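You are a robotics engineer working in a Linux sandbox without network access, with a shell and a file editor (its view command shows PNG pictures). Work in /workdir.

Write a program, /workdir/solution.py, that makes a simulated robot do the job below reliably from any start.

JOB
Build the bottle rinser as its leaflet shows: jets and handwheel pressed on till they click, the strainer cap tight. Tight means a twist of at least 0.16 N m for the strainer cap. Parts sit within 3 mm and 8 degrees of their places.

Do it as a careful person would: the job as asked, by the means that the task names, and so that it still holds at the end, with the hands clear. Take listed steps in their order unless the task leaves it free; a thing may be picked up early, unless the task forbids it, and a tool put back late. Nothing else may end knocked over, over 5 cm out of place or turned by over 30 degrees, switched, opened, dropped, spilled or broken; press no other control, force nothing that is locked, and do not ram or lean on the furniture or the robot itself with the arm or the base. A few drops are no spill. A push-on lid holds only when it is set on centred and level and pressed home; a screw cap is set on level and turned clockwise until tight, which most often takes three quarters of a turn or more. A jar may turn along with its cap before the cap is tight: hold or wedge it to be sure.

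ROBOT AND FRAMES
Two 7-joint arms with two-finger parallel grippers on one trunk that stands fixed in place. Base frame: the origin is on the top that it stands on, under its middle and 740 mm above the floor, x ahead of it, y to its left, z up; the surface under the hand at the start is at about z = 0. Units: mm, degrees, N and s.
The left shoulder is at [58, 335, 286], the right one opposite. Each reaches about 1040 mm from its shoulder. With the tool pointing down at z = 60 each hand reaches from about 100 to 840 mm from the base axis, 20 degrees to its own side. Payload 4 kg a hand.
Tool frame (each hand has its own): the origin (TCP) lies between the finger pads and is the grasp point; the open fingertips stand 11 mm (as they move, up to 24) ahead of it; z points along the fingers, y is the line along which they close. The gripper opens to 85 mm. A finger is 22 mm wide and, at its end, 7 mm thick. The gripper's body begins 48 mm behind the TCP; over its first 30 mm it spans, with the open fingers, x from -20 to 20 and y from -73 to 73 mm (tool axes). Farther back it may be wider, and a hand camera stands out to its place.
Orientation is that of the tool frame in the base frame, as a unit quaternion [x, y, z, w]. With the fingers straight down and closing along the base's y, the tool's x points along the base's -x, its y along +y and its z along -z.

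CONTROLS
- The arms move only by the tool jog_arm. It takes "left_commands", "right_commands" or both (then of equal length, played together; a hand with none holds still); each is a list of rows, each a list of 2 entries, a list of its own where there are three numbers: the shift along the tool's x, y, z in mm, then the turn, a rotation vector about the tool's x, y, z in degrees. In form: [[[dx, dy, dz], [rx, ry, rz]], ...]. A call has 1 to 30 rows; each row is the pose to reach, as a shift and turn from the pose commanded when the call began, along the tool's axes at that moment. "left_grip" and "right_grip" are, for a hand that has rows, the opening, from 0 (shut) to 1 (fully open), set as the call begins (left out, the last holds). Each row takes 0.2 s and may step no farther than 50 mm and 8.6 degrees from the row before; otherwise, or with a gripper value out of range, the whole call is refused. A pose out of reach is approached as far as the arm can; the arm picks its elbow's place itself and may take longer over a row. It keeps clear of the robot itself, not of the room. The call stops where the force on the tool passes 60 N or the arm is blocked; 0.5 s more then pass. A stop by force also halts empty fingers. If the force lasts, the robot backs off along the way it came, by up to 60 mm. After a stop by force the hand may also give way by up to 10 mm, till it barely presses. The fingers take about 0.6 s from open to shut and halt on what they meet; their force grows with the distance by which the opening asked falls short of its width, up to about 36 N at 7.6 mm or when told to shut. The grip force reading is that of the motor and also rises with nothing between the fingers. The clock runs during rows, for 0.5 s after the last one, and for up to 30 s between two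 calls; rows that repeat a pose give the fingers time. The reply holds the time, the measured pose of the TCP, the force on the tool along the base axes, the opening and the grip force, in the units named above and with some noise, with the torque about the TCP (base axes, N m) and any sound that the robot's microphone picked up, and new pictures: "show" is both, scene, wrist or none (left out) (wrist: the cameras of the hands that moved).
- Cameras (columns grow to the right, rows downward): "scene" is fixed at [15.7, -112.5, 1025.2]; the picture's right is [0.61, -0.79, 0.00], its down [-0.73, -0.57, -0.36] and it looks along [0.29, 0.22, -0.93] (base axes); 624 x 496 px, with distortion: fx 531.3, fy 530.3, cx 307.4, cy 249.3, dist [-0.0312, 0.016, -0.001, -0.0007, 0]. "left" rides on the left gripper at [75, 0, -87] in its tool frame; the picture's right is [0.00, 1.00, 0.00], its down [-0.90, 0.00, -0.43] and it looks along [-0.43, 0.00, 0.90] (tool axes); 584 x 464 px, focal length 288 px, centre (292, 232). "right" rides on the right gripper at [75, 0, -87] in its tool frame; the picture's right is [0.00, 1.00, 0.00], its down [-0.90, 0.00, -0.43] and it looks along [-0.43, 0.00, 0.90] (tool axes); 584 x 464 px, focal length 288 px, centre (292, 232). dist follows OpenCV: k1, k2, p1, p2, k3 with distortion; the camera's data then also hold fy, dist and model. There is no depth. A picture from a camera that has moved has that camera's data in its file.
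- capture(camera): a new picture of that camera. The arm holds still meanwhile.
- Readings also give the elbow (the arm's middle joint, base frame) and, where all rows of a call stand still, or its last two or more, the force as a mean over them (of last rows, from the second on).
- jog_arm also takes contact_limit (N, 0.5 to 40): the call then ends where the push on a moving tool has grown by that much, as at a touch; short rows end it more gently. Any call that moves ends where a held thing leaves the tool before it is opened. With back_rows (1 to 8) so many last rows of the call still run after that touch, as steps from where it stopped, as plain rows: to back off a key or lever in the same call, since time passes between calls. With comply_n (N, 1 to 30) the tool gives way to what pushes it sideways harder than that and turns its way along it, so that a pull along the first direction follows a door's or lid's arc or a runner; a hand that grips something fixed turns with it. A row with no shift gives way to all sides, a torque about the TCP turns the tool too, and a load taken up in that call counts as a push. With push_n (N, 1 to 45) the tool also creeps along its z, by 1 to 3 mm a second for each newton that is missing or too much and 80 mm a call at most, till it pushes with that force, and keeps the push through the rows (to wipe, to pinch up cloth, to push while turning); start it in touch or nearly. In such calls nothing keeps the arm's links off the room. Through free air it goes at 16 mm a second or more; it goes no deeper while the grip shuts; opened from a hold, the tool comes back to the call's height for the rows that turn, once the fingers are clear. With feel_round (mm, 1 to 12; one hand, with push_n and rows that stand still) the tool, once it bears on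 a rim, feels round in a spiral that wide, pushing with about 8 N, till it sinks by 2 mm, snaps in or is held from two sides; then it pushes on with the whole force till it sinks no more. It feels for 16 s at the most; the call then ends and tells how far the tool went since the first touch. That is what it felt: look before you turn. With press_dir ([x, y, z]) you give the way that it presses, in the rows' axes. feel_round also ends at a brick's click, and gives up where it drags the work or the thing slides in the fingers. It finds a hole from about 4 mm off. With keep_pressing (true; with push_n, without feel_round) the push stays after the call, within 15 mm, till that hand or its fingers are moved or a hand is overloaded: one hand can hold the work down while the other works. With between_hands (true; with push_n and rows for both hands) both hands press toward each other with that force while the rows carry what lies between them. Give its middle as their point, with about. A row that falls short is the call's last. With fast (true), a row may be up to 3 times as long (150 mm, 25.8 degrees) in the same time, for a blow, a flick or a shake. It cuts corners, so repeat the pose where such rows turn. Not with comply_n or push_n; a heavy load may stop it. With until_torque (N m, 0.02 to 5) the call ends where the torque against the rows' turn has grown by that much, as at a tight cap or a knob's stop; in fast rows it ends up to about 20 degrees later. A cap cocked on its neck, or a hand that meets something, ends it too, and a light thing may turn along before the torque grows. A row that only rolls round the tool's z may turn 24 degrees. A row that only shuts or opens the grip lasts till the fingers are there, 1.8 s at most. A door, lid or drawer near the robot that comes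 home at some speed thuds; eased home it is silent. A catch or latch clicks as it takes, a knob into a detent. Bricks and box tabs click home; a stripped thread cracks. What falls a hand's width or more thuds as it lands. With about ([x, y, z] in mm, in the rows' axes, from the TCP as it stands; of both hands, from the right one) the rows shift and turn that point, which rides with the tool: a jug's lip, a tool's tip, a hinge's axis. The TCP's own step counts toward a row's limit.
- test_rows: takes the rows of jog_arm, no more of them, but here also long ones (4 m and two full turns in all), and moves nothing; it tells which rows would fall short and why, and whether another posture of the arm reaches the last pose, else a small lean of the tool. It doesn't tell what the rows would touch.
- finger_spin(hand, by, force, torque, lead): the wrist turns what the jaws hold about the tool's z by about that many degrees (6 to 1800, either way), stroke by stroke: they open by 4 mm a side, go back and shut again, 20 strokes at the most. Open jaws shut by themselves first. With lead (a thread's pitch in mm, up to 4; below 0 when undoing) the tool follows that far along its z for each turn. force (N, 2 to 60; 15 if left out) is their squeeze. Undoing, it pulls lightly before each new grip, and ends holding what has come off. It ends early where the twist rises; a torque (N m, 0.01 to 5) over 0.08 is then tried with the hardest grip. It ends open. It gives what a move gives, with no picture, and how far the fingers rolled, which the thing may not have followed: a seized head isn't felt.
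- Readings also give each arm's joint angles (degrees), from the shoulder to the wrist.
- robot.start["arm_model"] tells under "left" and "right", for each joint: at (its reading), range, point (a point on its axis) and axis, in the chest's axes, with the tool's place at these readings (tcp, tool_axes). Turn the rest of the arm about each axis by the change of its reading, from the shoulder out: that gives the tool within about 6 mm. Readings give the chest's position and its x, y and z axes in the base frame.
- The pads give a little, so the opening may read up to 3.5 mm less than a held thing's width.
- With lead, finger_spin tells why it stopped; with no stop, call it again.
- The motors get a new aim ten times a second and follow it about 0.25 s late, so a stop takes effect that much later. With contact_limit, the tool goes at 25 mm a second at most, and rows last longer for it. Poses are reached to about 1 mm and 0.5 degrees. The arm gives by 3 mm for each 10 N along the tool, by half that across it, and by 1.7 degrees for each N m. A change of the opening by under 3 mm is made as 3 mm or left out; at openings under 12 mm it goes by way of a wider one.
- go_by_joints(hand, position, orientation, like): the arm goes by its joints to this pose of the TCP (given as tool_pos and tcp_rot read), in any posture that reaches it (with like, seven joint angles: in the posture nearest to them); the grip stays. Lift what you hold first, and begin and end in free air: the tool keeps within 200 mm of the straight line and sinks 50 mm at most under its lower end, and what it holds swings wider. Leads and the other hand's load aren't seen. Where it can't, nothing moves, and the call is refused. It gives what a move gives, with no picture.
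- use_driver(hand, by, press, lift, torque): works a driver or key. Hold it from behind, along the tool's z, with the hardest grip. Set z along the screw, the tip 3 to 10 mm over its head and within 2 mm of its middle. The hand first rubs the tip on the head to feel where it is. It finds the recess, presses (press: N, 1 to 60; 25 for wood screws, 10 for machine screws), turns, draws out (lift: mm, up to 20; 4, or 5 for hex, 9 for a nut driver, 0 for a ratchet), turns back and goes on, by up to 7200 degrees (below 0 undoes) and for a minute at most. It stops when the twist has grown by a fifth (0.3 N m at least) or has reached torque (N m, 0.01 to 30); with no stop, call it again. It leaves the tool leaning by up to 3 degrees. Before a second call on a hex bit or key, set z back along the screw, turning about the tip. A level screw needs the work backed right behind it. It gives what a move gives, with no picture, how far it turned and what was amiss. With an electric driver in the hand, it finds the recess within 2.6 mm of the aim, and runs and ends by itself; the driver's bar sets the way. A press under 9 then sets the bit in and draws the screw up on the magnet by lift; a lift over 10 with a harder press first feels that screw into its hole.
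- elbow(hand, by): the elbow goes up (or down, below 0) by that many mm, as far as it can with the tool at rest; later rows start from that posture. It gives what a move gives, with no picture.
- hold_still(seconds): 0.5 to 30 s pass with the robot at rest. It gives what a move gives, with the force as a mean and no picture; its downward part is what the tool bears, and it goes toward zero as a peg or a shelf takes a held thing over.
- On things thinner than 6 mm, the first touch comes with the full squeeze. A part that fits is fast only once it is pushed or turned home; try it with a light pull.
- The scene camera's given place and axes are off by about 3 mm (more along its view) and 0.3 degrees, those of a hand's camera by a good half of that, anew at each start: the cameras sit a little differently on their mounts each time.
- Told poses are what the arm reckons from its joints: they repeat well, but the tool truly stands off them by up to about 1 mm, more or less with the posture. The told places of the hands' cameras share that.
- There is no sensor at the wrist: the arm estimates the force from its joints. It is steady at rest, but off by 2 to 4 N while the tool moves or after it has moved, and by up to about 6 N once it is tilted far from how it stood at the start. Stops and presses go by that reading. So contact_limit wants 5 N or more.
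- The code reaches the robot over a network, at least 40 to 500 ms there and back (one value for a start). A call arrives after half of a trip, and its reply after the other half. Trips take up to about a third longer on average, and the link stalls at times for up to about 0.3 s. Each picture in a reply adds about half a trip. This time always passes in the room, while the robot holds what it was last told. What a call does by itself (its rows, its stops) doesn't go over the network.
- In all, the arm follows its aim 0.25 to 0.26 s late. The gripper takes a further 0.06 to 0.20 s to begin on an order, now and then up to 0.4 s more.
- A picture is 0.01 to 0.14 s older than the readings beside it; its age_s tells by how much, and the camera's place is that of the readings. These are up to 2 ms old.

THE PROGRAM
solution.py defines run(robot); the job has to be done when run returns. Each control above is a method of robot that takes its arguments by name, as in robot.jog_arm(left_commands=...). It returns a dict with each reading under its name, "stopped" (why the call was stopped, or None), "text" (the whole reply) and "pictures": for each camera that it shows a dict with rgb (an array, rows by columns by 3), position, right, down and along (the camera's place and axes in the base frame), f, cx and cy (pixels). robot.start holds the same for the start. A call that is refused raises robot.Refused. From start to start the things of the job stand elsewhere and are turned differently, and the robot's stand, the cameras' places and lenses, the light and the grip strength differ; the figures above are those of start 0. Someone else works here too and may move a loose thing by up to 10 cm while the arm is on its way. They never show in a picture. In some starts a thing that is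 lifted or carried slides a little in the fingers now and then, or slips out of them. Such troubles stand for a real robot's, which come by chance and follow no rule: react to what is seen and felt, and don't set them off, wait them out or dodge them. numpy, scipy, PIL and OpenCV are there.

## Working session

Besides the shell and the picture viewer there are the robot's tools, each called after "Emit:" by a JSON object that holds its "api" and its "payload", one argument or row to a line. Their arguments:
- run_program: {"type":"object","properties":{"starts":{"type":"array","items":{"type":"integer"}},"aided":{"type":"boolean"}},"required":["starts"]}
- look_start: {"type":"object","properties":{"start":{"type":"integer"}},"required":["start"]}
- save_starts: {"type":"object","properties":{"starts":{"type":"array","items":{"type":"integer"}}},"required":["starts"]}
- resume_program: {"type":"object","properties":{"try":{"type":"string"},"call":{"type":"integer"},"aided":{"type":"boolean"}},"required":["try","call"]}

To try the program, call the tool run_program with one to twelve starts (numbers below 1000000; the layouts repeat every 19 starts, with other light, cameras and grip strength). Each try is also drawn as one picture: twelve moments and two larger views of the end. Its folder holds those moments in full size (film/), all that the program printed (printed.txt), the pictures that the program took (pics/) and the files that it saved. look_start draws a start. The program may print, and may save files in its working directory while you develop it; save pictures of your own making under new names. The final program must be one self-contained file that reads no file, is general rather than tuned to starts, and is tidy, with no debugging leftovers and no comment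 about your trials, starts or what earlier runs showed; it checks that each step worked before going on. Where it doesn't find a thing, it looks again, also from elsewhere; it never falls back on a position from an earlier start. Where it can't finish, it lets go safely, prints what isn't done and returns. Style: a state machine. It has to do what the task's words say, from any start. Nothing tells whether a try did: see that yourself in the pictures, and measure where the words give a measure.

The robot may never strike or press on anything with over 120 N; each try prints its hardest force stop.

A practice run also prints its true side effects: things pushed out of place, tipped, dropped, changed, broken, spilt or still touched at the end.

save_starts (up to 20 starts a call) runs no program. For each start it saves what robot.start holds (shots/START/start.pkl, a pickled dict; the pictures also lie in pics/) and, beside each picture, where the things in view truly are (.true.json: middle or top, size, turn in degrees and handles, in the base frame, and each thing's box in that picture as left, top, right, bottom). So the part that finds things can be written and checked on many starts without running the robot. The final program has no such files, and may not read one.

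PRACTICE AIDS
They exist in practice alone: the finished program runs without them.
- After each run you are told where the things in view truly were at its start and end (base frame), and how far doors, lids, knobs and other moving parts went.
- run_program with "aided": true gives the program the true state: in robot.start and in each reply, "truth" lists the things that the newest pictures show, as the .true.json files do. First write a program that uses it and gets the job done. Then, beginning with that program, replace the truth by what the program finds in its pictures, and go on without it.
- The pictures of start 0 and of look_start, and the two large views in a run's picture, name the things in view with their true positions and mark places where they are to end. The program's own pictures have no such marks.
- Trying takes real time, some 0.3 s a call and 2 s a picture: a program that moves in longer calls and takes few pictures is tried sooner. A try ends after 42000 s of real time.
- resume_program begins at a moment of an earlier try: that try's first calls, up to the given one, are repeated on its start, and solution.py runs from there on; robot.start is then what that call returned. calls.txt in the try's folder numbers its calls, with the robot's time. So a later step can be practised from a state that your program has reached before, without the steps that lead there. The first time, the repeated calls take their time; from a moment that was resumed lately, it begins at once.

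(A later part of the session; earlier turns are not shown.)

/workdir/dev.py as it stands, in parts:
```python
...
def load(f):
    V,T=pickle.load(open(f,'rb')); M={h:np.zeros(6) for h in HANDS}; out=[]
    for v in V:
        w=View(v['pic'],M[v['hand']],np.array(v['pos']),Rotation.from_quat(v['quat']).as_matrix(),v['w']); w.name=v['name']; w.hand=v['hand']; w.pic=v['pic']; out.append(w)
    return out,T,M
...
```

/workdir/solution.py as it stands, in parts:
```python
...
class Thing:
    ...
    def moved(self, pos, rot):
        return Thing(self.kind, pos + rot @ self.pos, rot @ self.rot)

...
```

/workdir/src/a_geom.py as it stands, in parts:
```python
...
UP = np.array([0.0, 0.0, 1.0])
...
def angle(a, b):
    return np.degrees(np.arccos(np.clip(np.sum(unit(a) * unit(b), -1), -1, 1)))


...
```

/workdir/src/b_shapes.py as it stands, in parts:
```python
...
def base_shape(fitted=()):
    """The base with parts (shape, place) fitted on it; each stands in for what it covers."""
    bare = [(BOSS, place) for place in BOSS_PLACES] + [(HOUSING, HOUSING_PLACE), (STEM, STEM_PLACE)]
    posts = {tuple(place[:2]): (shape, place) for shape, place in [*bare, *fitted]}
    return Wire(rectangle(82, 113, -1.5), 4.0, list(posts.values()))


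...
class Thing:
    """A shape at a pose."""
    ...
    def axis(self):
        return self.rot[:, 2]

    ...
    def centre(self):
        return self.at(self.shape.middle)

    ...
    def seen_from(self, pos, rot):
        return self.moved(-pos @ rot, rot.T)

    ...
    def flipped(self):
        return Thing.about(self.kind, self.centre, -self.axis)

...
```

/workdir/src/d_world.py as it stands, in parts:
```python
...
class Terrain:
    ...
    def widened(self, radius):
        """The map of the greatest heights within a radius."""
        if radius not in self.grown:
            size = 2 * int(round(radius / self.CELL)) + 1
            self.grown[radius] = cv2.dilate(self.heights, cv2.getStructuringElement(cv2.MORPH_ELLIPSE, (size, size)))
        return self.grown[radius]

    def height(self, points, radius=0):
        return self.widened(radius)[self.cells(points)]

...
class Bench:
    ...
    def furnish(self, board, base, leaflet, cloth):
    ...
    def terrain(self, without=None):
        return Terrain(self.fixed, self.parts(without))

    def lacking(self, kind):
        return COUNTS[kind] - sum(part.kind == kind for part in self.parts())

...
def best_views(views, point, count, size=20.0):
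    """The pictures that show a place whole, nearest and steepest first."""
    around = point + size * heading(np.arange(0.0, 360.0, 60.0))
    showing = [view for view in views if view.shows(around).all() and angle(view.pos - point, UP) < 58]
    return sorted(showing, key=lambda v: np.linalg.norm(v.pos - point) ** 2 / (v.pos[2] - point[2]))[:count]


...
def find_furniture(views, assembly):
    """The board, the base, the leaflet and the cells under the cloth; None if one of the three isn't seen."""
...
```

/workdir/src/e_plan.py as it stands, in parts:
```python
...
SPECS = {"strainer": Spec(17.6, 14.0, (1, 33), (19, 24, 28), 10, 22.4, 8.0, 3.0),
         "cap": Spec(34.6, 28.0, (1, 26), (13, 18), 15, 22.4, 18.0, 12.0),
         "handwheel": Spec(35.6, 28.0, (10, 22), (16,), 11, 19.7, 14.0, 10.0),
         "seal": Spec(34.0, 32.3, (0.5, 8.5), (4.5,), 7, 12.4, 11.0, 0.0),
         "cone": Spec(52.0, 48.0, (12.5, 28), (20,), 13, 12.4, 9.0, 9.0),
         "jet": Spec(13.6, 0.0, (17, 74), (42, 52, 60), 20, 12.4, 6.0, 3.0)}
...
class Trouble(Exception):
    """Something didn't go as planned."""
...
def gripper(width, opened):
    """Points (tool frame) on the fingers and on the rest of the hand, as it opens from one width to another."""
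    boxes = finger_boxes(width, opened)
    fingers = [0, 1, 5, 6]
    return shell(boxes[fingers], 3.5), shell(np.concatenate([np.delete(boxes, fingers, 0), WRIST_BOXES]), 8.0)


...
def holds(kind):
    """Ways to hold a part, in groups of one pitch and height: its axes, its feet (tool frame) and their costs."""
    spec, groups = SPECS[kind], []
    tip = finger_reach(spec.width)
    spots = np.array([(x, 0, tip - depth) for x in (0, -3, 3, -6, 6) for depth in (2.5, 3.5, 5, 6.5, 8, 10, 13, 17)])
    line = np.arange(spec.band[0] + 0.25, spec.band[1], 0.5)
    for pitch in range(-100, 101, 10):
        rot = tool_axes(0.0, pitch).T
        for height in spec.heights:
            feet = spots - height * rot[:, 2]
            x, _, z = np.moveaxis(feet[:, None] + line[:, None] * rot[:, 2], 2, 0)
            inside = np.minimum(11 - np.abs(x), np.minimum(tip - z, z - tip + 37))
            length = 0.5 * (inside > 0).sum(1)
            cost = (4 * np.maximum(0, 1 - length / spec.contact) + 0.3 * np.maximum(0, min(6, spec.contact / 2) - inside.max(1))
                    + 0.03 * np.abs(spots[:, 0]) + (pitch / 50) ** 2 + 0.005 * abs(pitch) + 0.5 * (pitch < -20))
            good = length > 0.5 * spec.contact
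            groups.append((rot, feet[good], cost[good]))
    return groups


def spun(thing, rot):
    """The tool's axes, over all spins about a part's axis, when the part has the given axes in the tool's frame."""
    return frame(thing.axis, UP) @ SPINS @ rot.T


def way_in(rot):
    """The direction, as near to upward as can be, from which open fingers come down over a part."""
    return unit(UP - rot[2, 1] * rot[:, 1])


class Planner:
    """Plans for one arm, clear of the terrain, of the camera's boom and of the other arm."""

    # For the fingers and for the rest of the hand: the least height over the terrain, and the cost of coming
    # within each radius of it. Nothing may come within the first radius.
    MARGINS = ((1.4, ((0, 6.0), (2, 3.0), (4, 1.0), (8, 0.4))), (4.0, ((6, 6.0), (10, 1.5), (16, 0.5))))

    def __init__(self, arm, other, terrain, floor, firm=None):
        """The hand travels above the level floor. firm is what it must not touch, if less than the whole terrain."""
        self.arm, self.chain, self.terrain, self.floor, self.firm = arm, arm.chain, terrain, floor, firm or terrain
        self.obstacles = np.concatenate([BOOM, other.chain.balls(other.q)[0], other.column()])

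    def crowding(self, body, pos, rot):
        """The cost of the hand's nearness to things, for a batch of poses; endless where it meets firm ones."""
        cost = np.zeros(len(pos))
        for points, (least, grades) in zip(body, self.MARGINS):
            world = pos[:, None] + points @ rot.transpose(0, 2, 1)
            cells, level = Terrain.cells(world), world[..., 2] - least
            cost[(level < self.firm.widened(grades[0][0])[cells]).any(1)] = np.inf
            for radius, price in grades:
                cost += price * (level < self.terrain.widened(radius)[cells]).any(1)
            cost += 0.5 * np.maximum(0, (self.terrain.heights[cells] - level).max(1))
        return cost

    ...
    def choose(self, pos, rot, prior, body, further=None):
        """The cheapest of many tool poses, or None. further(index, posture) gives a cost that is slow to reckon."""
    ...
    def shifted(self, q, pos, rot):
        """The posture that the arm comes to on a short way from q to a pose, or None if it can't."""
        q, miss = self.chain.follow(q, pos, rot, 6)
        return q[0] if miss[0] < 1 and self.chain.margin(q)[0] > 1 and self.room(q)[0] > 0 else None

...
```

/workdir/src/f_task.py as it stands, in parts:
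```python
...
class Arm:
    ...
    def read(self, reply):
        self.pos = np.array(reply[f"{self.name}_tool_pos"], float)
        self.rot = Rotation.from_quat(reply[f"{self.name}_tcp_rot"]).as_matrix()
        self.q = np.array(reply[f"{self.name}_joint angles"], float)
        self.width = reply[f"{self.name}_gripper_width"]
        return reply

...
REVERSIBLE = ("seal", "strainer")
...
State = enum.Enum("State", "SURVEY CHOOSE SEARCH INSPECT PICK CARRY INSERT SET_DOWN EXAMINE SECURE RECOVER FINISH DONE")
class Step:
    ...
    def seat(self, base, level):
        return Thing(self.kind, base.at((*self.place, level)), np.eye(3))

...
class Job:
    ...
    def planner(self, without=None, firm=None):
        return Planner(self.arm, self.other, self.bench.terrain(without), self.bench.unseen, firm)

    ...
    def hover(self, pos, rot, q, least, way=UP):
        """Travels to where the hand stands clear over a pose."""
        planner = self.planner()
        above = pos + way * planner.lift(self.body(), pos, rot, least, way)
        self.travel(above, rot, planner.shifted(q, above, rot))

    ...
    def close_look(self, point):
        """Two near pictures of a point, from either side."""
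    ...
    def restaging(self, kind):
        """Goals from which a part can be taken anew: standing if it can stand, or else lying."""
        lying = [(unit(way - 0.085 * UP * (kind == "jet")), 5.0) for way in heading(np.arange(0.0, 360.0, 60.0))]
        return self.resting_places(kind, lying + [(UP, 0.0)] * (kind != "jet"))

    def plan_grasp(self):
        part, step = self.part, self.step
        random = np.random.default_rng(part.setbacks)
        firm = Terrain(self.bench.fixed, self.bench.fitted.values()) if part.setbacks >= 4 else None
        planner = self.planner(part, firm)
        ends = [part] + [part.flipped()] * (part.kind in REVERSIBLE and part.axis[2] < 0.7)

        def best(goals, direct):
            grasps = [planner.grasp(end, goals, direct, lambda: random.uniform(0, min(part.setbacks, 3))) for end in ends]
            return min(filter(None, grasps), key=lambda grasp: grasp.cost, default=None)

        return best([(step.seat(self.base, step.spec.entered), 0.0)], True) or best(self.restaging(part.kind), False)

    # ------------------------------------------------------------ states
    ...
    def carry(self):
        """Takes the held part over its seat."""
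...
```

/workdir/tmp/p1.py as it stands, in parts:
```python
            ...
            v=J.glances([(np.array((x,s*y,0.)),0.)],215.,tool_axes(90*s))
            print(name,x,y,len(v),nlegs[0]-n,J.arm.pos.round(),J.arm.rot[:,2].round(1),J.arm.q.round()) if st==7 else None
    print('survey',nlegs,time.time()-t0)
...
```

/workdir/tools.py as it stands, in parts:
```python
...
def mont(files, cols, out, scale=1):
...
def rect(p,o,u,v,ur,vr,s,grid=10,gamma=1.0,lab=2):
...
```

```bash
cd /workdir && python3 - <<'E'
p='src/f_task.py'; s=open(p).read()
s=s.replace("ends = [part] + [part.flipped()] * (part.kind in REVERSIBLE and part.axis[2] < 0.7)","ends = [part, part.flipped()] if part.kind in REVERSIBLE and part.axis[2] < 0.7 else [part]")
open(p,'w').write(s)
E
sed -i 's/ if st==7 else None/ if st==99 else None/' tmp/p1.py; python3 - < tmp/p1.py
```

```text
survey [14] 2.4020440578460693
r strainer [ 149. -128.    9.] tilt 89 cost 11.6 True open 23.6 lean 13 held [-27.6   0.   26.8] pitch 80 lift 57 INSERT legs 5 t 0.6 2.0 0.5
r cap [ 303. -190.   27.] tilt 0 cost 1.1 True open 52.6 lean 10 held [-2.3  0.  33.6] pitch 9 lift 33 INSERT legs 4 t 0.3 6.1 0.4
r handwheel [ 184. -174.   23.] tilt 0 cost 1.1 True open 53.6 lean 19 held [-5.5  0.  33.2] pitch 19 lift 33 INSERT legs 4 t 0.3 1.9 0.4
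l seal [234. 236.  17.] tilt 0 cost 4.0 True open 52.0 lean 10 held [ 6.8  0.  25.3] pitch 9 lift 41 INSERT legs 5 t 0.4 0.7 0.5
r seal [ 291. -133.   17.] tilt 0 cost 1.6 True open 52.0 lean 0 held [-0.   0.  25.4] pitch 0 lift 42 INSERT legs 5 t 0.3 1.8 0.4
TROUBLE seal [162. 335.  14.] nograsp
TROUBLE seal [109. 184.   5.] nograsp
l cone [294. 223.  27.] tilt 0 cost 0.7 True open 70.0 lean 9 held [-3.5  0.  35.5] pitch 10 lift 29 INSERT legs 4 t 0.3 2.1 0.4
l cone [407. 349.  27.] tilt 0 cost 0.6 True open 70.0 lean 0 held [-0.  -0.  35.8] pitch 0 lift 29 INSERT legs 6 t 0.3 1.1 0.6
l cone [379. 223.  26.] tilt 0 cost 0.4 True open 70.0 lean 0 held [ 0.  -0.  34.3] pitch 0 lift 30 INSERT legs 4 t 0.3 0.2 0.5
l cone [246. 368.  26.] tilt 0 cost 1.3 True open 70.0 lean 19 held [-6.8 -0.  34.6] pitch 20 lift 29 INSERT legs 4 t 0.4 1.4 0.4
r jet [ 278. -254.   23.] tilt 97 cost 5.0 True open 31.6 lean 27 held [-45.9  -0.   37.3] pitch 70 lift 42 INSERT legs 6 t 0.3 2.2 0.7
r jet [ 331. -269.   22.] tilt 94 cost 4.7 True open 31.6 lean 64 held [18.   0.  58.4] pitch 30 lift 41 INSERT legs 6 t 0.3 2.0 0.7
TROUBLE jet [453. -36.  11.] nograsp
TROUBLE jet [459.  94.  11.] nograsp
State.FINISH
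survey [14] 2.457366943359375
r strainer [ 262. -198.   29.] tilt 0 cost 1.0 True open 35.6 lean 9 held [-4.9 -0.  47. ] pitch 9 lift 29 INSERT legs 4 t 0.4 7.1 0.5
r cap [ 421. -221.   26.] tilt 0 cost 1.0 True open 52.6 lean 0 held [-0.   0.  33.8] pitch 0 lift 29 INSERT legs 4 t 0.3 2.0 0.5
r handwheel [187. -75.  11.] tilt 0 cost 0.8 True open 53.6 lean 9 held [ 2.8  0.  34. ] pitch 10 lift 45 INSERT legs 4 t 0.5 0.6 0.4
l seal [480. 170.  17.] tilt 45 cost 3.0 True open 52.0 lean 15 held [ 2.3 -0.  24.8] pitch 30 lift 42 INSERT legs 5 t 0.4 1.1 0.8
l seal [258. 288.  17.] tilt 0 cost 3.8 True open 52.0 lean 10 held [ 6.8  0.  25.3] pitch 9 lift 41 INSERT legs 5 t 0.4 0.9 0.5
l seal [394. 356.  17.] tilt 0 cost 1.1 True open 52.0 lean 0 held [ 0.   0.  25.4] pitch 0 lift 41 INSERT legs 4 t 0.3 1.5 0.4
TROUBLE seal [199. 259.   5.] nograsp
l cone [470. 307.  27.] tilt 0 cost 0.6 True open 70.0 lean 0 held [-0.   0.  35.8] pitch 0 lift 29 INSERT legs 4 t 0.4 1.0 0.7
l cone [336. 264.  27.] tilt 0 cost 0.6 True open 70.0 lean 10 held [ 3.5  0.  35.5] pitch 9 lift 29 INSERT legs 4 t 0.3 1.4 0.4
l cone [285. 422.  26.] tilt 0 cost 0.9 True open 70.0 lean 9 held [-3.5  0.  35.5] pitch 9 lift 29 INSERT legs 5 t 0.4 2.6 0.5
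l cone [451. 472.  25.] tilt 60 cost 2.2 True open 70.0 lean 40 held [ 6.8  0.  29.6] pitch 19 lift 42 INSERT legs 6 t 0.4 1.6 0.6
r jet [ 329. -206.   22.] tilt 94 cost 4.6 True open 31.6 lean 54 held [-27.4   0.   57.8] pitch 40 lift 50 INSERT legs 6 t 0.3 4.9 0.7
r jet [320. -91.  22.] tilt 92 cost 4.7 True open 31.6 lean 22 held [-56.4   0.   41.5] pitch 70 lift 42 INSERT legs 6 t 0.3 4.7 0.6
r jet [503. -31.  11.] tilt 96 cost 16.7 False open 19.6 lean 18 held [-35.4  -0.   26.8] pitch 80 lift 57 SET_DOWN legs 5 t 0.4 1.0 0.5
r jet [ 384. -308.   10.] tilt 94 cost 4.9 True open 31.6 lean 24 held [48.9  0.  38.8] pitch 70 lift 53 INSERT legs 5 t 0.3 3.9 0.5
State.FINISH
survey [14] 2.5883235931396484
r strainer [ 233. -176.   30.] tilt 0 cost 1.0 True open 35.6 lean 19 held [-9.6  0.  45.7] pitch 19 lift 29 INSERT legs 4 t 0.5 5.9 0.4
r cap [ 273. -377.   19.] tilt 90 cost 3.8 True open 52.6 lean 50 held [-8.4  0.  30.8] pitch 39 lift 46 INSERT legs 6 t 0.4 3.5 0.7
r handwheel [ 185. -220.   23.] tilt 0 cost 1.6 True open 53.6 lean 30 held [-8.  -0.  32.1] pitch 29 lift 37 INSERT legs 4 t 0.4 1.6 0.4
r seal [ 307. -162.   17.] tilt 0 cost 1.7 True open 52.0 lean 0 held [ 0.   0.  25.4] pitch 0 lift 41 INSERT legs 5 t 0.3 0.9 0.5
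l seal [329. 340.  17.] tilt 0 cost 2.5 True open 52.0 lean 0 held [ 3.  -0.  25.4] pitch 0 lift 41 INSERT legs 4 t 0.4 1.6 0.5
TROUBLE seal [262. 280.  17.] nograsp
TROUBLE seal [ 75. 185.   4.] nograsp
l cone [423. 288.  27.] tilt 1 cost 0.7 True open 70.0 lean 1 held [ 0.  -0.  35.8] pitch 0 lift 29 INSERT legs 5 t 0.3 2.4 0.5
l cone [379. 174.  27.] tilt 0 cost 0.6 True open 70.0 lean 0 held [ 0.   0.  35.8] pitch 0 lift 29 INSERT legs 5 t 0.3 1.0 0.5
l cone [295. 174.  27.] tilt 0 cost 0.8 True open 70.0 lean 10 held [ 3.5  0.  35.5] pitch 9 lift 29 INSERT legs 5 t 0.3 2.3 0.5Traceback (most recent call last):
  File "<stdin>", line 37, in <module>
  File "/workdir/src/f_task.py", line 387, in carry
    place = self.planner().placing(self.held, [(step.seat(self.base, step.spec.entered), 0.0)])
  File "/workdir/src/e_plan.py", line 170, in placing
    best = self.choose(pos, rot, prior[usable], gripper(width, width + RELEASE),
                       lambda i, q: np.inf if self.shifted(q, pos[i] + 70 * UP, rot[i]) is None else 0.0)
  File "/workdir/src/e_plan.py", line 131, in choose
    q, strain = self.posture(pos[index], rot[index])
                ~~~~~~~~~~~~^^^^^^^^^^^^^^^^^^^^^^^^
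  File "/workdir/src/e_plan.py", line 116, in posture
    + np.abs(q[:, [0, 2, 4]]).sum(1) / 700 + np.abs(q - self.arm.q).max(1) / 500)
                                                    ~~^~~~~~~~~~~~
TypeError: unsupported operand type(s) for -: 'float' and 'NoneType'
```

```bash
cd /workdir && cat > tmp/p2.py <<'E'
from dev import *
ims=[]
for st in (7,16):
    V,T,M=load(f'runs/005_start{st}/data.pkl')
    F=find_furniture([v for v in V if v.name=='survey'],base_shape())
    pickle.dump(([(t.kind,t.pos,t.rot) for t in F[:3]],F[3]),open(f'tmp/furn{st}.pkl','wb'))
    js=[v for v in V if v.name=='spray jet']
    for c in ([(453,-36,11),(459,94,11)] if st==7 else [(503,-31,11)]):
        v=best_views(js,np.array(c,float),1)[0]
        ims.append(rect(v.pic,(c[0],c[1],11),(0,-1,0),(1,0,0),(-70,70),(-60,60),3,gamma=0.7))
    print(st,F[0].pos,F[2].pos,F[1].pos)
mont(ims,3,'tmp/a.png')
V,T,M=load(f'runs/005_start1/data.pkl')
F=find_furniture([v for v in V if v.name=='survey'],base_shape())
pickle.dump(([(t.kind,t.pos,t.rot) for t in F[:3]],F[3]),open(f'tmp/furn1.pkl','wb'))
E
python3 - < tmp/p2.py
```

```text
7 [297.48  48.58  11.99] [471.17 -28.97  -0.  ] [277.84  50.22  36.51]
16 [346.68  98.86  12.  ] [523.75 125.79   0.01] [325.68  99.13  38.77]
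```

View /workdir/tmp/a.png

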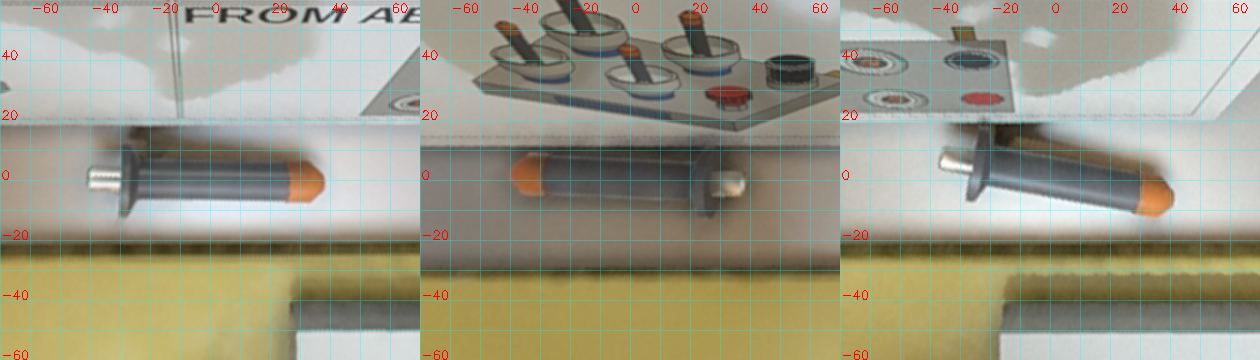

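```bash
cd /workdir && cat > tmp/plib.py <<'E'
from dev import *
class R:
    class Refused(Exception): pass
def teleport(arm,pos,rot,q):
    if q is not None: arm.pos,arm.rot,arm.q=pos,rot,q
nlegs=[0]
def mkjob(st):
    r=R(); r.start=pickle.load(open(f'shots/{st}/start.pkl','rb')); J=Job(r)
    for a in J.arms.values():
        a.swing=lambda pos,rot,q,a=a:(teleport(a,pos,rot,q),nlegs.__setitem__(0,nlegs[0]+1))
        a.look=lambda o:None
    f,cloth=pickle.load(open(f'tmp/furn{st}.pkl','rb'))
    f=[Thing(*t) for t in f]; f[1].pos[2]=38
    J.bench.furnish(*f,cloth); J.base=J.bench.base; J.bench.unseen=42
    J.bench.loose=[Thing(*p) for p in pickle.load(open(f'tmp/bench{st}.pkl','rb'))]
    return J
E
cat > tmp/p3.py <<'E'
exec(open('tmp/plib.py').read())
J=mkjob(7)
for c in ((453,-36,11),(459,94,11)):
    J.part=min(J.bench.loose,key=lambda p:np.linalg.norm(p.centre-c)); part=J.part
    J.use('left' if c[1]>0 else 'right'); P=J.planner(part); spec=SPECS['jet']
    print(part.centre,part.axis)
    res=[]
    for group,(axes,feet,costs) in enumerate(holds('jet')):
        rots=spun(part,axes)
        for rot in rots[(rots[:,2,2]<-0.25)&(np.abs(rots[:,2,1])<0.8)]:
            if abs(rot[2,0])>0.4 or not len(feet): continue
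            places=part.pos-feet@rot.T
            body=gripper(13.6,19.6); pen=[]
            for pts,(least,gr) in zip(body,P.MARGINS):
                w=places[:,None]+pts@rot.T
                pen.append((P.terrain.height(w,gr[0][0])+least-w[...,2]).max(1))
            k=np.argmin(np.maximum(*pen)); res.append((max(pen[0][k],pen[1][k]),pen[0][k],pen[1][k],np.degrees(np.arcsin(rot[2,1])),np.degrees(np.arcsin(rot[2,0])),*feet[k],costs[k]))
    print(np.array(sorted(res)[:6]))
E
python3 - < tmp/p3.py
```

```text
[452.6  -35.79  11.42] [-0.06 -1.   -0.06]
[[  0.33   0.33 -14.7    9.98   3.22  36.     0.    20.99   5.12]
 [  0.33   0.33 -14.7   -9.98  -3.22 -36.     0.    20.99   4.62]
 [  0.39   0.39 -10.43   9.98  -6.62  35.36   0.    13.7    5.34]
 [  0.39   0.39 -10.43  -9.98   6.62 -35.36   0.    13.7    4.84]
 [  0.82   0.82  -8.22   9.98  13.07  35.36   0.    28.28   4.32]
 [  0.82   0.82  -8.22  -9.98 -13.07 -35.36   0.    28.28   3.82]]
[458.65  94.08  10.89] [ 0.01  1.   -0.07]
[[  0.76   0.76 -16.13  19.95  -3.81 -36.     0.    21.99   4.92]
 [  0.76   0.76 -16.13 -19.95   3.81  36.     0.    21.99   5.42]
 [  0.78   0.78 -15.76  19.95   5.59 -47.36   0.    14.7    5.74]
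 [  0.78   0.78 -15.76 -19.95  -5.59  47.36   0.    14.7    6.24]
 [  1.48   1.48 -13.77  19.95 -13.2  -35.36   0.    29.28   4.2 ]
 [  1.48   1.48 -13.77 -19.95  13.2   35.36   0.    29.28   4.7 ]]
```

```bash
cd /workdir && python3 - <<'E'
p='src/e_plan.py'; s=open(p).read()
s=s.replace('''    spots = np.array([(x, 0, tip - depth) for x in (0, -3, 3, -6, 6) for depth in (2.5, 3.5, 5, 6.5, 8, 10, 13, 17)])
''','''    spots = np.array([(x, 0, tip - depth) for x in (0, -3, 3, -5.5, 5.5, -7.5, 7.5)
                      for depth in (0.8, 1.6, 2.4, 3.5, 5, 6.5, 8, 10, 13, 17)])
''')
s=s.replace('''            cost[(level < self.firm.widened(grades[0][0])[cells]).any(1)] = np.inf
''','''            cost[(level + self.GRAZE < self.firm.widened(grades[0][0])[cells]).any(1)] = np.inf
''')
s=s.replace('''            cost += 0.5 * np.maximum(0, (self.terrain.heights[cells] - level).max(1))
''','''            cost += np.minimum(3 * np.maximum(0, (self.terrain.heights[cells] - level).max(1)), 10)
''')
s=s.replace('''    # within each radius of it. Nothing may come within the first radius.
''','''    # within each radius of it. Within the first radius, that height may be missed by GRAZE at the most.
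    GRAZE = 2.0
''')
open(p,'w').write(s)
p='src/f_task.py'; s=open(p).read()
s=s.replace('''        return best([(step.seat(self.base, step.spec.entered), 0.0)], True) or best(self.restaging(part.kind), False)
''','''        direct = best([(step.seat(self.base, step.spec.entered), 0.0)], True)
        if direct and (direct.cost < 9 or part.setbacks):
            return direct
        restaged = best(self.restaging(part.kind), False)
        return restaged if not direct or restaged and restaged.cost + 4 < direct.cost else direct
''')
open(p,'w').write(s)
E
cat > tmp/p1.py <<'E'
exec(open('tmp/plib.py').read())
for st in (7,16,1):
    J=mkjob(st)
    while True:
        s=J.choose()
        if s!=State.INSPECT: print(s); break
        t0=time.time(); n=nlegs[0]; a=J.arm
        try:
            J.close_look(J.part.centre); t1=time.time()
            g=J.plan_grasp(); t2=time.time()
            if not g: raise Trouble('nograsp')
            a.width=g.opening; J.hover(g.pos,g.rot,g.q,30,way_in(g.rot)); lift=a.pos[2]-g.pos[2]
            J.held=g.part.seen_from(g.pos,g.rot); a.width=SPECS[J.part.kind].width
            J.bench.loose.remove(J.part)
            teleport(a,a.pos+30*UP,a.rot,J.planner().shifted(a.q,a.pos+30*UP,a.rot))
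            r=J.carry() if g.direct else State.SET_DOWN
            if J.part.kind not in('cone','cap','handwheel'): print(a.name[0],J.part.kind,J.part.centre.round(),'tilt %d'%angle(J.part.axis,UP),'cost %.1f'%g.cost,g.direct,'open',g.opening,'lean %d'%angle(g.rot[:,2],-UP),'held',J.held.pos.round(1),'pitch %d'%angle(J.held.axis,-UP),'lift %d'%lift,r.name,'legs',nlegs[0]-n,'t %.1f %.1f %.1f'%(t1-t0,t2-t1,time.time()-t2))
        except Trouble as e:
            print('TROUBLE',J.part.kind,J.part.centre.round(),e)
            if J.part in J.bench.loose: J.bench.loose.remove(J.part)
        J.held=None; J.step.done=True; J.bench.fitted[J.step]=J.step.seat(J.base,J.step.spec.home)
        teleport(a,a.pos+50*UP,a.rot,J.planner().shifted(a.q,a.pos+50*UP,a.rot))
E
python3 - < tmp/p1.py
```

```text
r strainer [ 149. -128.    9.] tilt 89 cost 11.3 False open 27.6 lean 22 held [-18.8  -0.   31.6] pitch 70 lift 53 SET_DOWN legs 4 t 0.3 11.9 0.3
l seal [234. 236.  17.] tilt 0 cost 2.8 True open 52.0 lean 20 held [-7.  0. 26.] pitch 19 lift 41 INSERT legs 4 t 0.4 2.0 0.4
r seal [ 291. -133.   17.] tilt 0 cost 1.6 True open 52.0 lean 0 held [-0.   0.  25.5] pitch 0 lift 42 INSERT legs 5 t 0.3 2.7 0.5
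l seal [162. 335.  14.] tilt 40 cost 9.6 True open 52.0 lean 33 held [-11.7   0.   22.5] pitch 70 lift 52 INSERT legs 6 t 0.4 1.5 0.5
l seal [109. 184.   5.] tilt 0 cost 3.1 True open 52.0 lean 29 held [-9.7  0.  25.7] pitch 29 lift 53 INSERT legs 4 t 0.6 2.6 0.4
r jet [ 278. -254.   23.] tilt 97 cost 5.0 True open 31.6 lean 27 held [-45.9  -0.   37.3] pitch 70 lift 42 INSERT legs 6 t 0.3 2.4 0.6
r jet [ 331. -269.   22.] tilt 94 cost 4.7 True open 31.6 lean 54 held [-25.9   0.   56.3] pitch 40 lift 50 INSERT legs 6 t 0.3 3.8 0.8
r jet [453. -36.  11.] tilt 93 cost 23.1 False open 19.6 lean 16 held [-33.9  -0.   25.3] pitch 80 lift 57 SET_DOWN legs 4 t 0.3 1.2 0.4
TROUBLE jet [459.  94.  11.] nograsp
State.FINISH
r strainer [ 262. -198.   29.] tilt 0 cost 0.9 True open 35.6 lean 9 held [-4.2  0.  47.3] pitch 9 lift 29 INSERT legs 4 t 0.3 4.6 0.4
l seal [480. 170.  17.] tilt 45 cost 3.0 True open 52.0 lean 15 held [ 2.3  0.  24.9] pitch 30 lift 42 INSERT legs 5 t 0.4 1.2 0.7
l seal [258. 288.  17.] tilt 0 cost 2.5 True open 52.0 lean 30 held [-9.7 -0.  25.7] pitch 29 lift 41 INSERT legs 4 t 0.4 1.8 0.4
l seal [394. 356.  17.] tilt 0 cost 1.2 True open 52.0 lean 0 held [ 0.  -0.  25.5] pitch 0 lift 37 INSERT legs 4 t 0.3 1.9 0.4
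l seal [199. 259.   5.] tilt 0 cost 4.0 True open 52.0 lean 30 held [-9.7  0.  26.5] pitch 29 lift 53 INSERT legs 5 t 0.3 0.8 0.6
r jet [ 329. -206.   22.] tilt 94 cost 4.7 True open 31.6 lean 24 held [-51.9   0.   39.9] pitch 70 lift 42 INSERT legs 6 t 0.3 5.2 0.9
r jet [320. -91.  22.] tilt 92 cost 4.8 True open 31.6 lean 62 held [23.   0.  67.1] pitch 30 lift 42 INSERT legs 8 t 0.4 5.2 0.6
r jet [503. -31.  11.] tilt 96 cost 17.0 False open 19.6 lean 11 held [-42.    0.   19.5] pitch 89 lift 57 SET_DOWN legs 4 t 0.3 1.6 0.2
r jet [ 384. -308.   10.] tilt 94 cost 4.9 True open 31.6 lean 24 held [48.9  0.  38.8] pitch 70 lift 53 INSERT legs 5 t 0.3 4.5 0.5
State.FINISH
r strainer [ 233. -176.   30.] tilt 0 cost 0.9 True open 35.6 lean 9 held [-4.2  0.  45.7] pitch 9 lift 29 INSERT legs 4 t 0.4 3.6 0.4
r seal [ 307. -162.   17.] tilt 0 cost 1.7 True open 52.0 lean 0 held [ 0.   0.  25.5] pitch 0 lift 37 INSERT legs 6 t 0.3 1.2 0.5
l seal [329. 340.  17.] tilt 0 cost 1.7 True open 52.0 lean 9 held [-3.8  0.  26.2] pitch 9 lift 41 INSERT legs 4 t 0.4 1.7 0.4
l seal [262. 280.  17.] tilt 0 cost 2.8 True open 52.0 lean 20 held [-9.  0. 26.] pitch 19 lift 41 INSERT legs 4 t 0.4 4.3 0.4
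l seal [ 75. 185.   4.] tilt 0 cost 4.5 True open 52.0 lean 40 held [-10.4   0.   26. ] pitch 39 lift 53 INSERT legs 5 t 0.7 2.6 0.4
r jet [ 275. -297.   23.] tilt 93 cost 14.2 False open 31.6 lean 6 held [-41.4   0.   10.7] pitch 100 lift 42 SET_DOWN legs 4 t 0.4 4.8 0.4
r jet [407. -37.  23.] tilt 93 cost 5.4 True open 31.6 lean 23 held [-56.4   0.   41.5] pitch 70 lift 41 INSERT legs 6 t 0.4 2.8 0.6
r jet [ 359. -172.   22.] tilt 92 cost 27.7 False open 19.6 lean 20 held [-39.   0.  21.] pitch 89 lift 43 SET_DOWN legs 5 t 0.3 1.3 0.3
r jet [ 354. -237.   22.] tilt 93 cost 12.2 False open 19.6 lean 33 held [-28.9   0.   37.5] pitch 59 lift 42 SET_DOWN legs 4 t 0.4 4.3 0.2
State.FINISH
```

```bash
cd /workdir && cat > devwrap.py <<'E'


# ================================================================ DEV WRAPPER (not part of the final program)
import pickle, time, traceback, sys
_KN={'cup seal':'seal','neck cone':'cone','mesh strainer':'strainer','spray jet':'jet','strainer cap':'cap','valve handwheel':'handwheel'}
np.set_printoptions(precision=1,suppress=True,linewidth=200)
_LOG=[]; _S=dict(n=0,truth=[],t=0,file=None)
def _log(*a):
    line=' '.join(str(x) for x in a); _LOG.append(line)
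    if _S['file']: _S['file'].write('%4d %6.1f %s\n'%(_S['n'],_S['t'],line)); _S['file'].flush()
def _err(th):
    tt=[t for t in _S['truth'] if _KN.get(t['name'])==th.kind]
    if not tt: return ''
    t=min(tt,key=lambda t:np.linalg.norm(th.centre-t['centre']))
    return 'err %s tilt %d/%d'%(th.centre-t['centre'],round(angle(th.axis,UP)),t['tilt'])
class _Rec:
    def __init__(s,robot):
        s.robot=robot; s.start=robot.start; s.Refused=robot.Refused; s.calls=[]
    def __getattr__(s,name):
        def call(**k):
            _S['n']+=1
            try: r=getattr(s.robot,name)(**k)
            except s.Refused as e:
                s.calls.append((name,k,'REFUSED '+str(e))); _log('   REFUSED',name,str(e)[:200]); raise
            s.calls.append((name,k,{a:(b if a!='pictures' else {c:{x:y for x,y in p.items() if x!='rgb'} for c,p in b.items()}) for a,b in r.items()}))
            if r.get('truth') and name=='capture': _S['truth']=r['truth']
            _S['t']=r.get('t',_S['t'])
            if name!='capture':
                h=k.get('hand') or ('left' if 'left_commands' in k else 'right')
                ex=[l[:110] for l in r['text'].split('\n') if not l.startswith(('left_','right_','chest','t:','left joints','right joints','hardest','stops so'))]
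                o={a:(round(b,2) if isinstance(b,float) else b) for a,b in k.items() if a not in('hand','like','position','orientation','press_dir') and not a.endswith('commands')}
                _log('     ',name[:3],h[0],o or '',r[h+'_tool_pos'],'F',r[h+'_ft_force'],'w',r[h+'_gripper_width'],ex or '')
            return r
        return call
def _wrap(owner,name,after):
    get=(lambda:owner[name]) if isinstance(owner,dict) else (lambda:getattr(owner,name))
    f=get()
    def g(*a,**k):
        t0=time.process_time(); r=f(*a,**k); after(r,time.process_time()-t0,*a); return r
    if isinstance(owner,dict): owner[name]=g
    else: setattr(owner,name,g)
def _state(name):
    f=getattr(Job,name)
    def g(s):
        _log(name.upper(),s.arm.name,s.step and s.step.kind,s.step and s.step.place)
        _S.setdefault('count',{}); _S['count'][name]=_S['count'].get(name,0)+1
        if _S.get('hook'): _S['hook'](s,name)
        try: return f(s)
        except Trouble as e:
            _log('!! TROUBLE',e); raise
    setattr(Job,name,g)
for _st in State:
    if _st is not State.DONE: _state(_st.name.lower())
_wrap(Job,'plan_grasp',lambda g,dt,s:_log('   part',s.part.centre,'%.2f'%s.part.score,_err(s.part),'setbacks',s.part.setbacks,'| grasp',g and ('%.1f'%g.cost,g.direct,g.opening,'lean %d'%angle(g.rot[:,2],-UP),str(g.part.seen_from(g.pos,g.rot).pos)),'%.1fs'%dt))
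_wrap(globals(),'held_pose',lambda h,dt,old,v:_log('   held',h.pos,'pitch %.1f'%np.degrees(np.arctan2(h.axis[0],-h.axis[2])),'d',h.pos-old.pos,'%.1f'%angle(h.axis,old.axis),'score %.2f'%h.score,_err(h.moved(v.tool_pos,v.tool_rot)),'%.1fs'%dt))
_wrap(globals(),'seated_pose',lambda p,dt,home,*a:_log('   seated',p.pos-home.pos,'tilt %.1f'%angle(p.axis,UP),'score %.2f'%p.score,_err(p),'%.1fs'%dt))
_wrap(Job,'locate_base',lambda ok,dt,s,*a:_log('   base',ok,s.base.pos,'yaw %.2f'%np.degrees(np.arctan2(s.base.rot[1,0],s.base.rot[0,0])),'score %.2f'%s.base.score))
_wrap(Job,'calibrate',lambda v,dt,s:_log('   calibrated',len(v),s.arm.mount[:3],np.degrees(s.arm.mount[3:]).round(2).tolist(),s.base.pos))
_wrap(Bench,'update',lambda r,dt,b,*a:_log('   update',{k:b.lacking(k) for k in COUNTS if b.lacking(k)},'%.1fs'%dt,*([(p.kind[:4],p.centre.round().astype(int).tolist(),round(p.score,2)) for p in b.loose] if len(a)<2 else [])))
def run(robot):
    rec=_Rec(robot); _S['file']=open('log.txt','w'); t0=time.time()
    try: Job(rec).run()
    except Exception:
        _log(traceback.format_exc()); print(traceback.format_exc()[-900:])
    finally:
        pickle.dump(({k:v for k,v in robot.start.items() if k!='pictures'},rec.calls),open('calls.pkl','wb'))
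        print('calls',_S['n'],'t',_S['t'],'real %d cpu %d'%(time.time()-t0,time.process_time()),_S.get('count'))
E
cat > mk <<'E'
#!/bin/bash
cd /workdir
if [ "$1" = final ]; then cat src/*.py > solution.py; else cat src/*.py devwrap.py > solution.py; fi
python3 -m py_compile solution.py && wc -l solution.py
E
chmod +x mk; ./mk
```

```text
1883 solution.py
```

Emit:
{"api": "run_program", "payload": {
  "starts": [0],
  "aided": true
}}

```text
start 0: the program ran to its end; ended at 1462 s after 745 calls; force stops 0; side effects: none; picture: runs/011_start0/film.png
truly, at the start (base frame, mm): cup seal middle [249.0, 340.0, 17.0], turned 168.0 degrees; neck cone middle [199.0, 167.0, 20.0], turned -79.0 degrees; cup seal middle [332.0, 367.0, 5.0], turned -138.0 degrees; neck cone middle [345.0, 173.0, 26.0], turned -90.0 degrees; cup seal middle [142.0, 293.0, 5.0], turned 113.0 degrees; neck cone middle [439.0, 308.0, 26.0], turned 117.0 degrees; cup seal middle [357.0, -162.0, 17.0], turned -90.0 degrees; neck cone middle [439.0, 185.0, 26.0], turned -19.0 degrees; mesh strainer middle [299.0, -308.0, 29.0], turned 36.0 degrees; spray jet middle [514.0, 29.0, 10.0], turned -159.0 degrees; spray jet middle [445.0, -182.0, 57.0], turned -90.0 degrees; spray jet middle [394.0, -312.0, 22.0], turned -128.0 degrees; spray jet middle [342.0, -307.0, 22.0], turned 46.0 degrees; strainer cap middle [398.0, -231.0, 26.0], turned -105.0 degrees; valve handwheel middle [236.0, -160.0, 23.0], turned -74.0 degrees; rinser leaflet middle [631.0, 13.0, 133.0], turned -90.0 degrees
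truly, at the end (base frame, mm): cup seal middle [371.0, -17.0, 43.0], turned -112.0 degrees; neck cone middle [198.0, 167.0, 20.0], turned -78.0 degrees; cup seal middle [332.0, 367.0, 5.0], turned -138.0 degrees; neck cone middle [345.0, 173.0, 26.0], turned -90.0 degrees; cup seal middle [285.0, -17.0, 43.0], turned -175.0 degrees; neck cone middle [439.0, 308.0, 26.0], turned 118.0 degrees; cup seal middle [371.0, 70.0, 43.0], turned -49.0 degrees; neck cone middle [439.0, 185.0, 26.0], turned -19.0 degrees; spray jet middle [514.0, 29.0, 10.0], turned -159.0 degrees; spray jet middle [445.0, -182.0, 57.0], turned -90.0 degrees; spray jet middle [383.0, -304.0, 22.0], turned 149.0 degrees; spray jet middle [335.0, -301.0, 22.0], turned 129.0 degrees; strainer cap middle [372.0, -89.0, 64.0], turned -163.0 degrees; valve handwheel middle [285.0, -89.0, 59.0], turned 140.0 degrees; blue work t-shirt middle [355.0, 567.0, 44.0], its own corners (two of the hem, then the upper outer ends) [[450.0, 577.0, 5.0], [345.0, 548.0, 2.0], [435.0, 697.0, 12.0], [425.0, 508.0, 1.0]], the middle of its top edge [244.0, 600.0, 5.0], 12% lying open
pick: the seal isn't in the fingers
pick: the seal isn't where it was
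pick: the seal isn't in the fingers
pick: no grasp for the seal
pick: the seal isn't where it was
pick: no grasp for the seal
pick: the seal isn't where it was
pick: no grasp for the seal
pick: no grasp for the seal
pick: the seal isn't where it was
pick: no grasp for the seal
pick: no grasp for the seal
pick: the seal isn't where it was
pick: no grasp for the seal
pick: no grasp for the seal
pick: the seal isn't in the fingers
pick: the seal isn't where it was
pick: the seal isn't where it was
pick: no grasp for the seal
pick: the seal isn't in the fingers
pick: no grasp for the seal
not fitted: seal, cone, cone, cone, cone, jet, jet, jet, jet
calls 745 t 1461.5 real 2319 cpu 183 {'survey': 5, 'choose': 44, 'inspect': 34, 'pick': 29, 'carry': 12, 'insert': 12, 'examine': 10, 'secure': 4, 'set_down': 2, 'recover': 21, 'search': 5, 'finish': 1}
```

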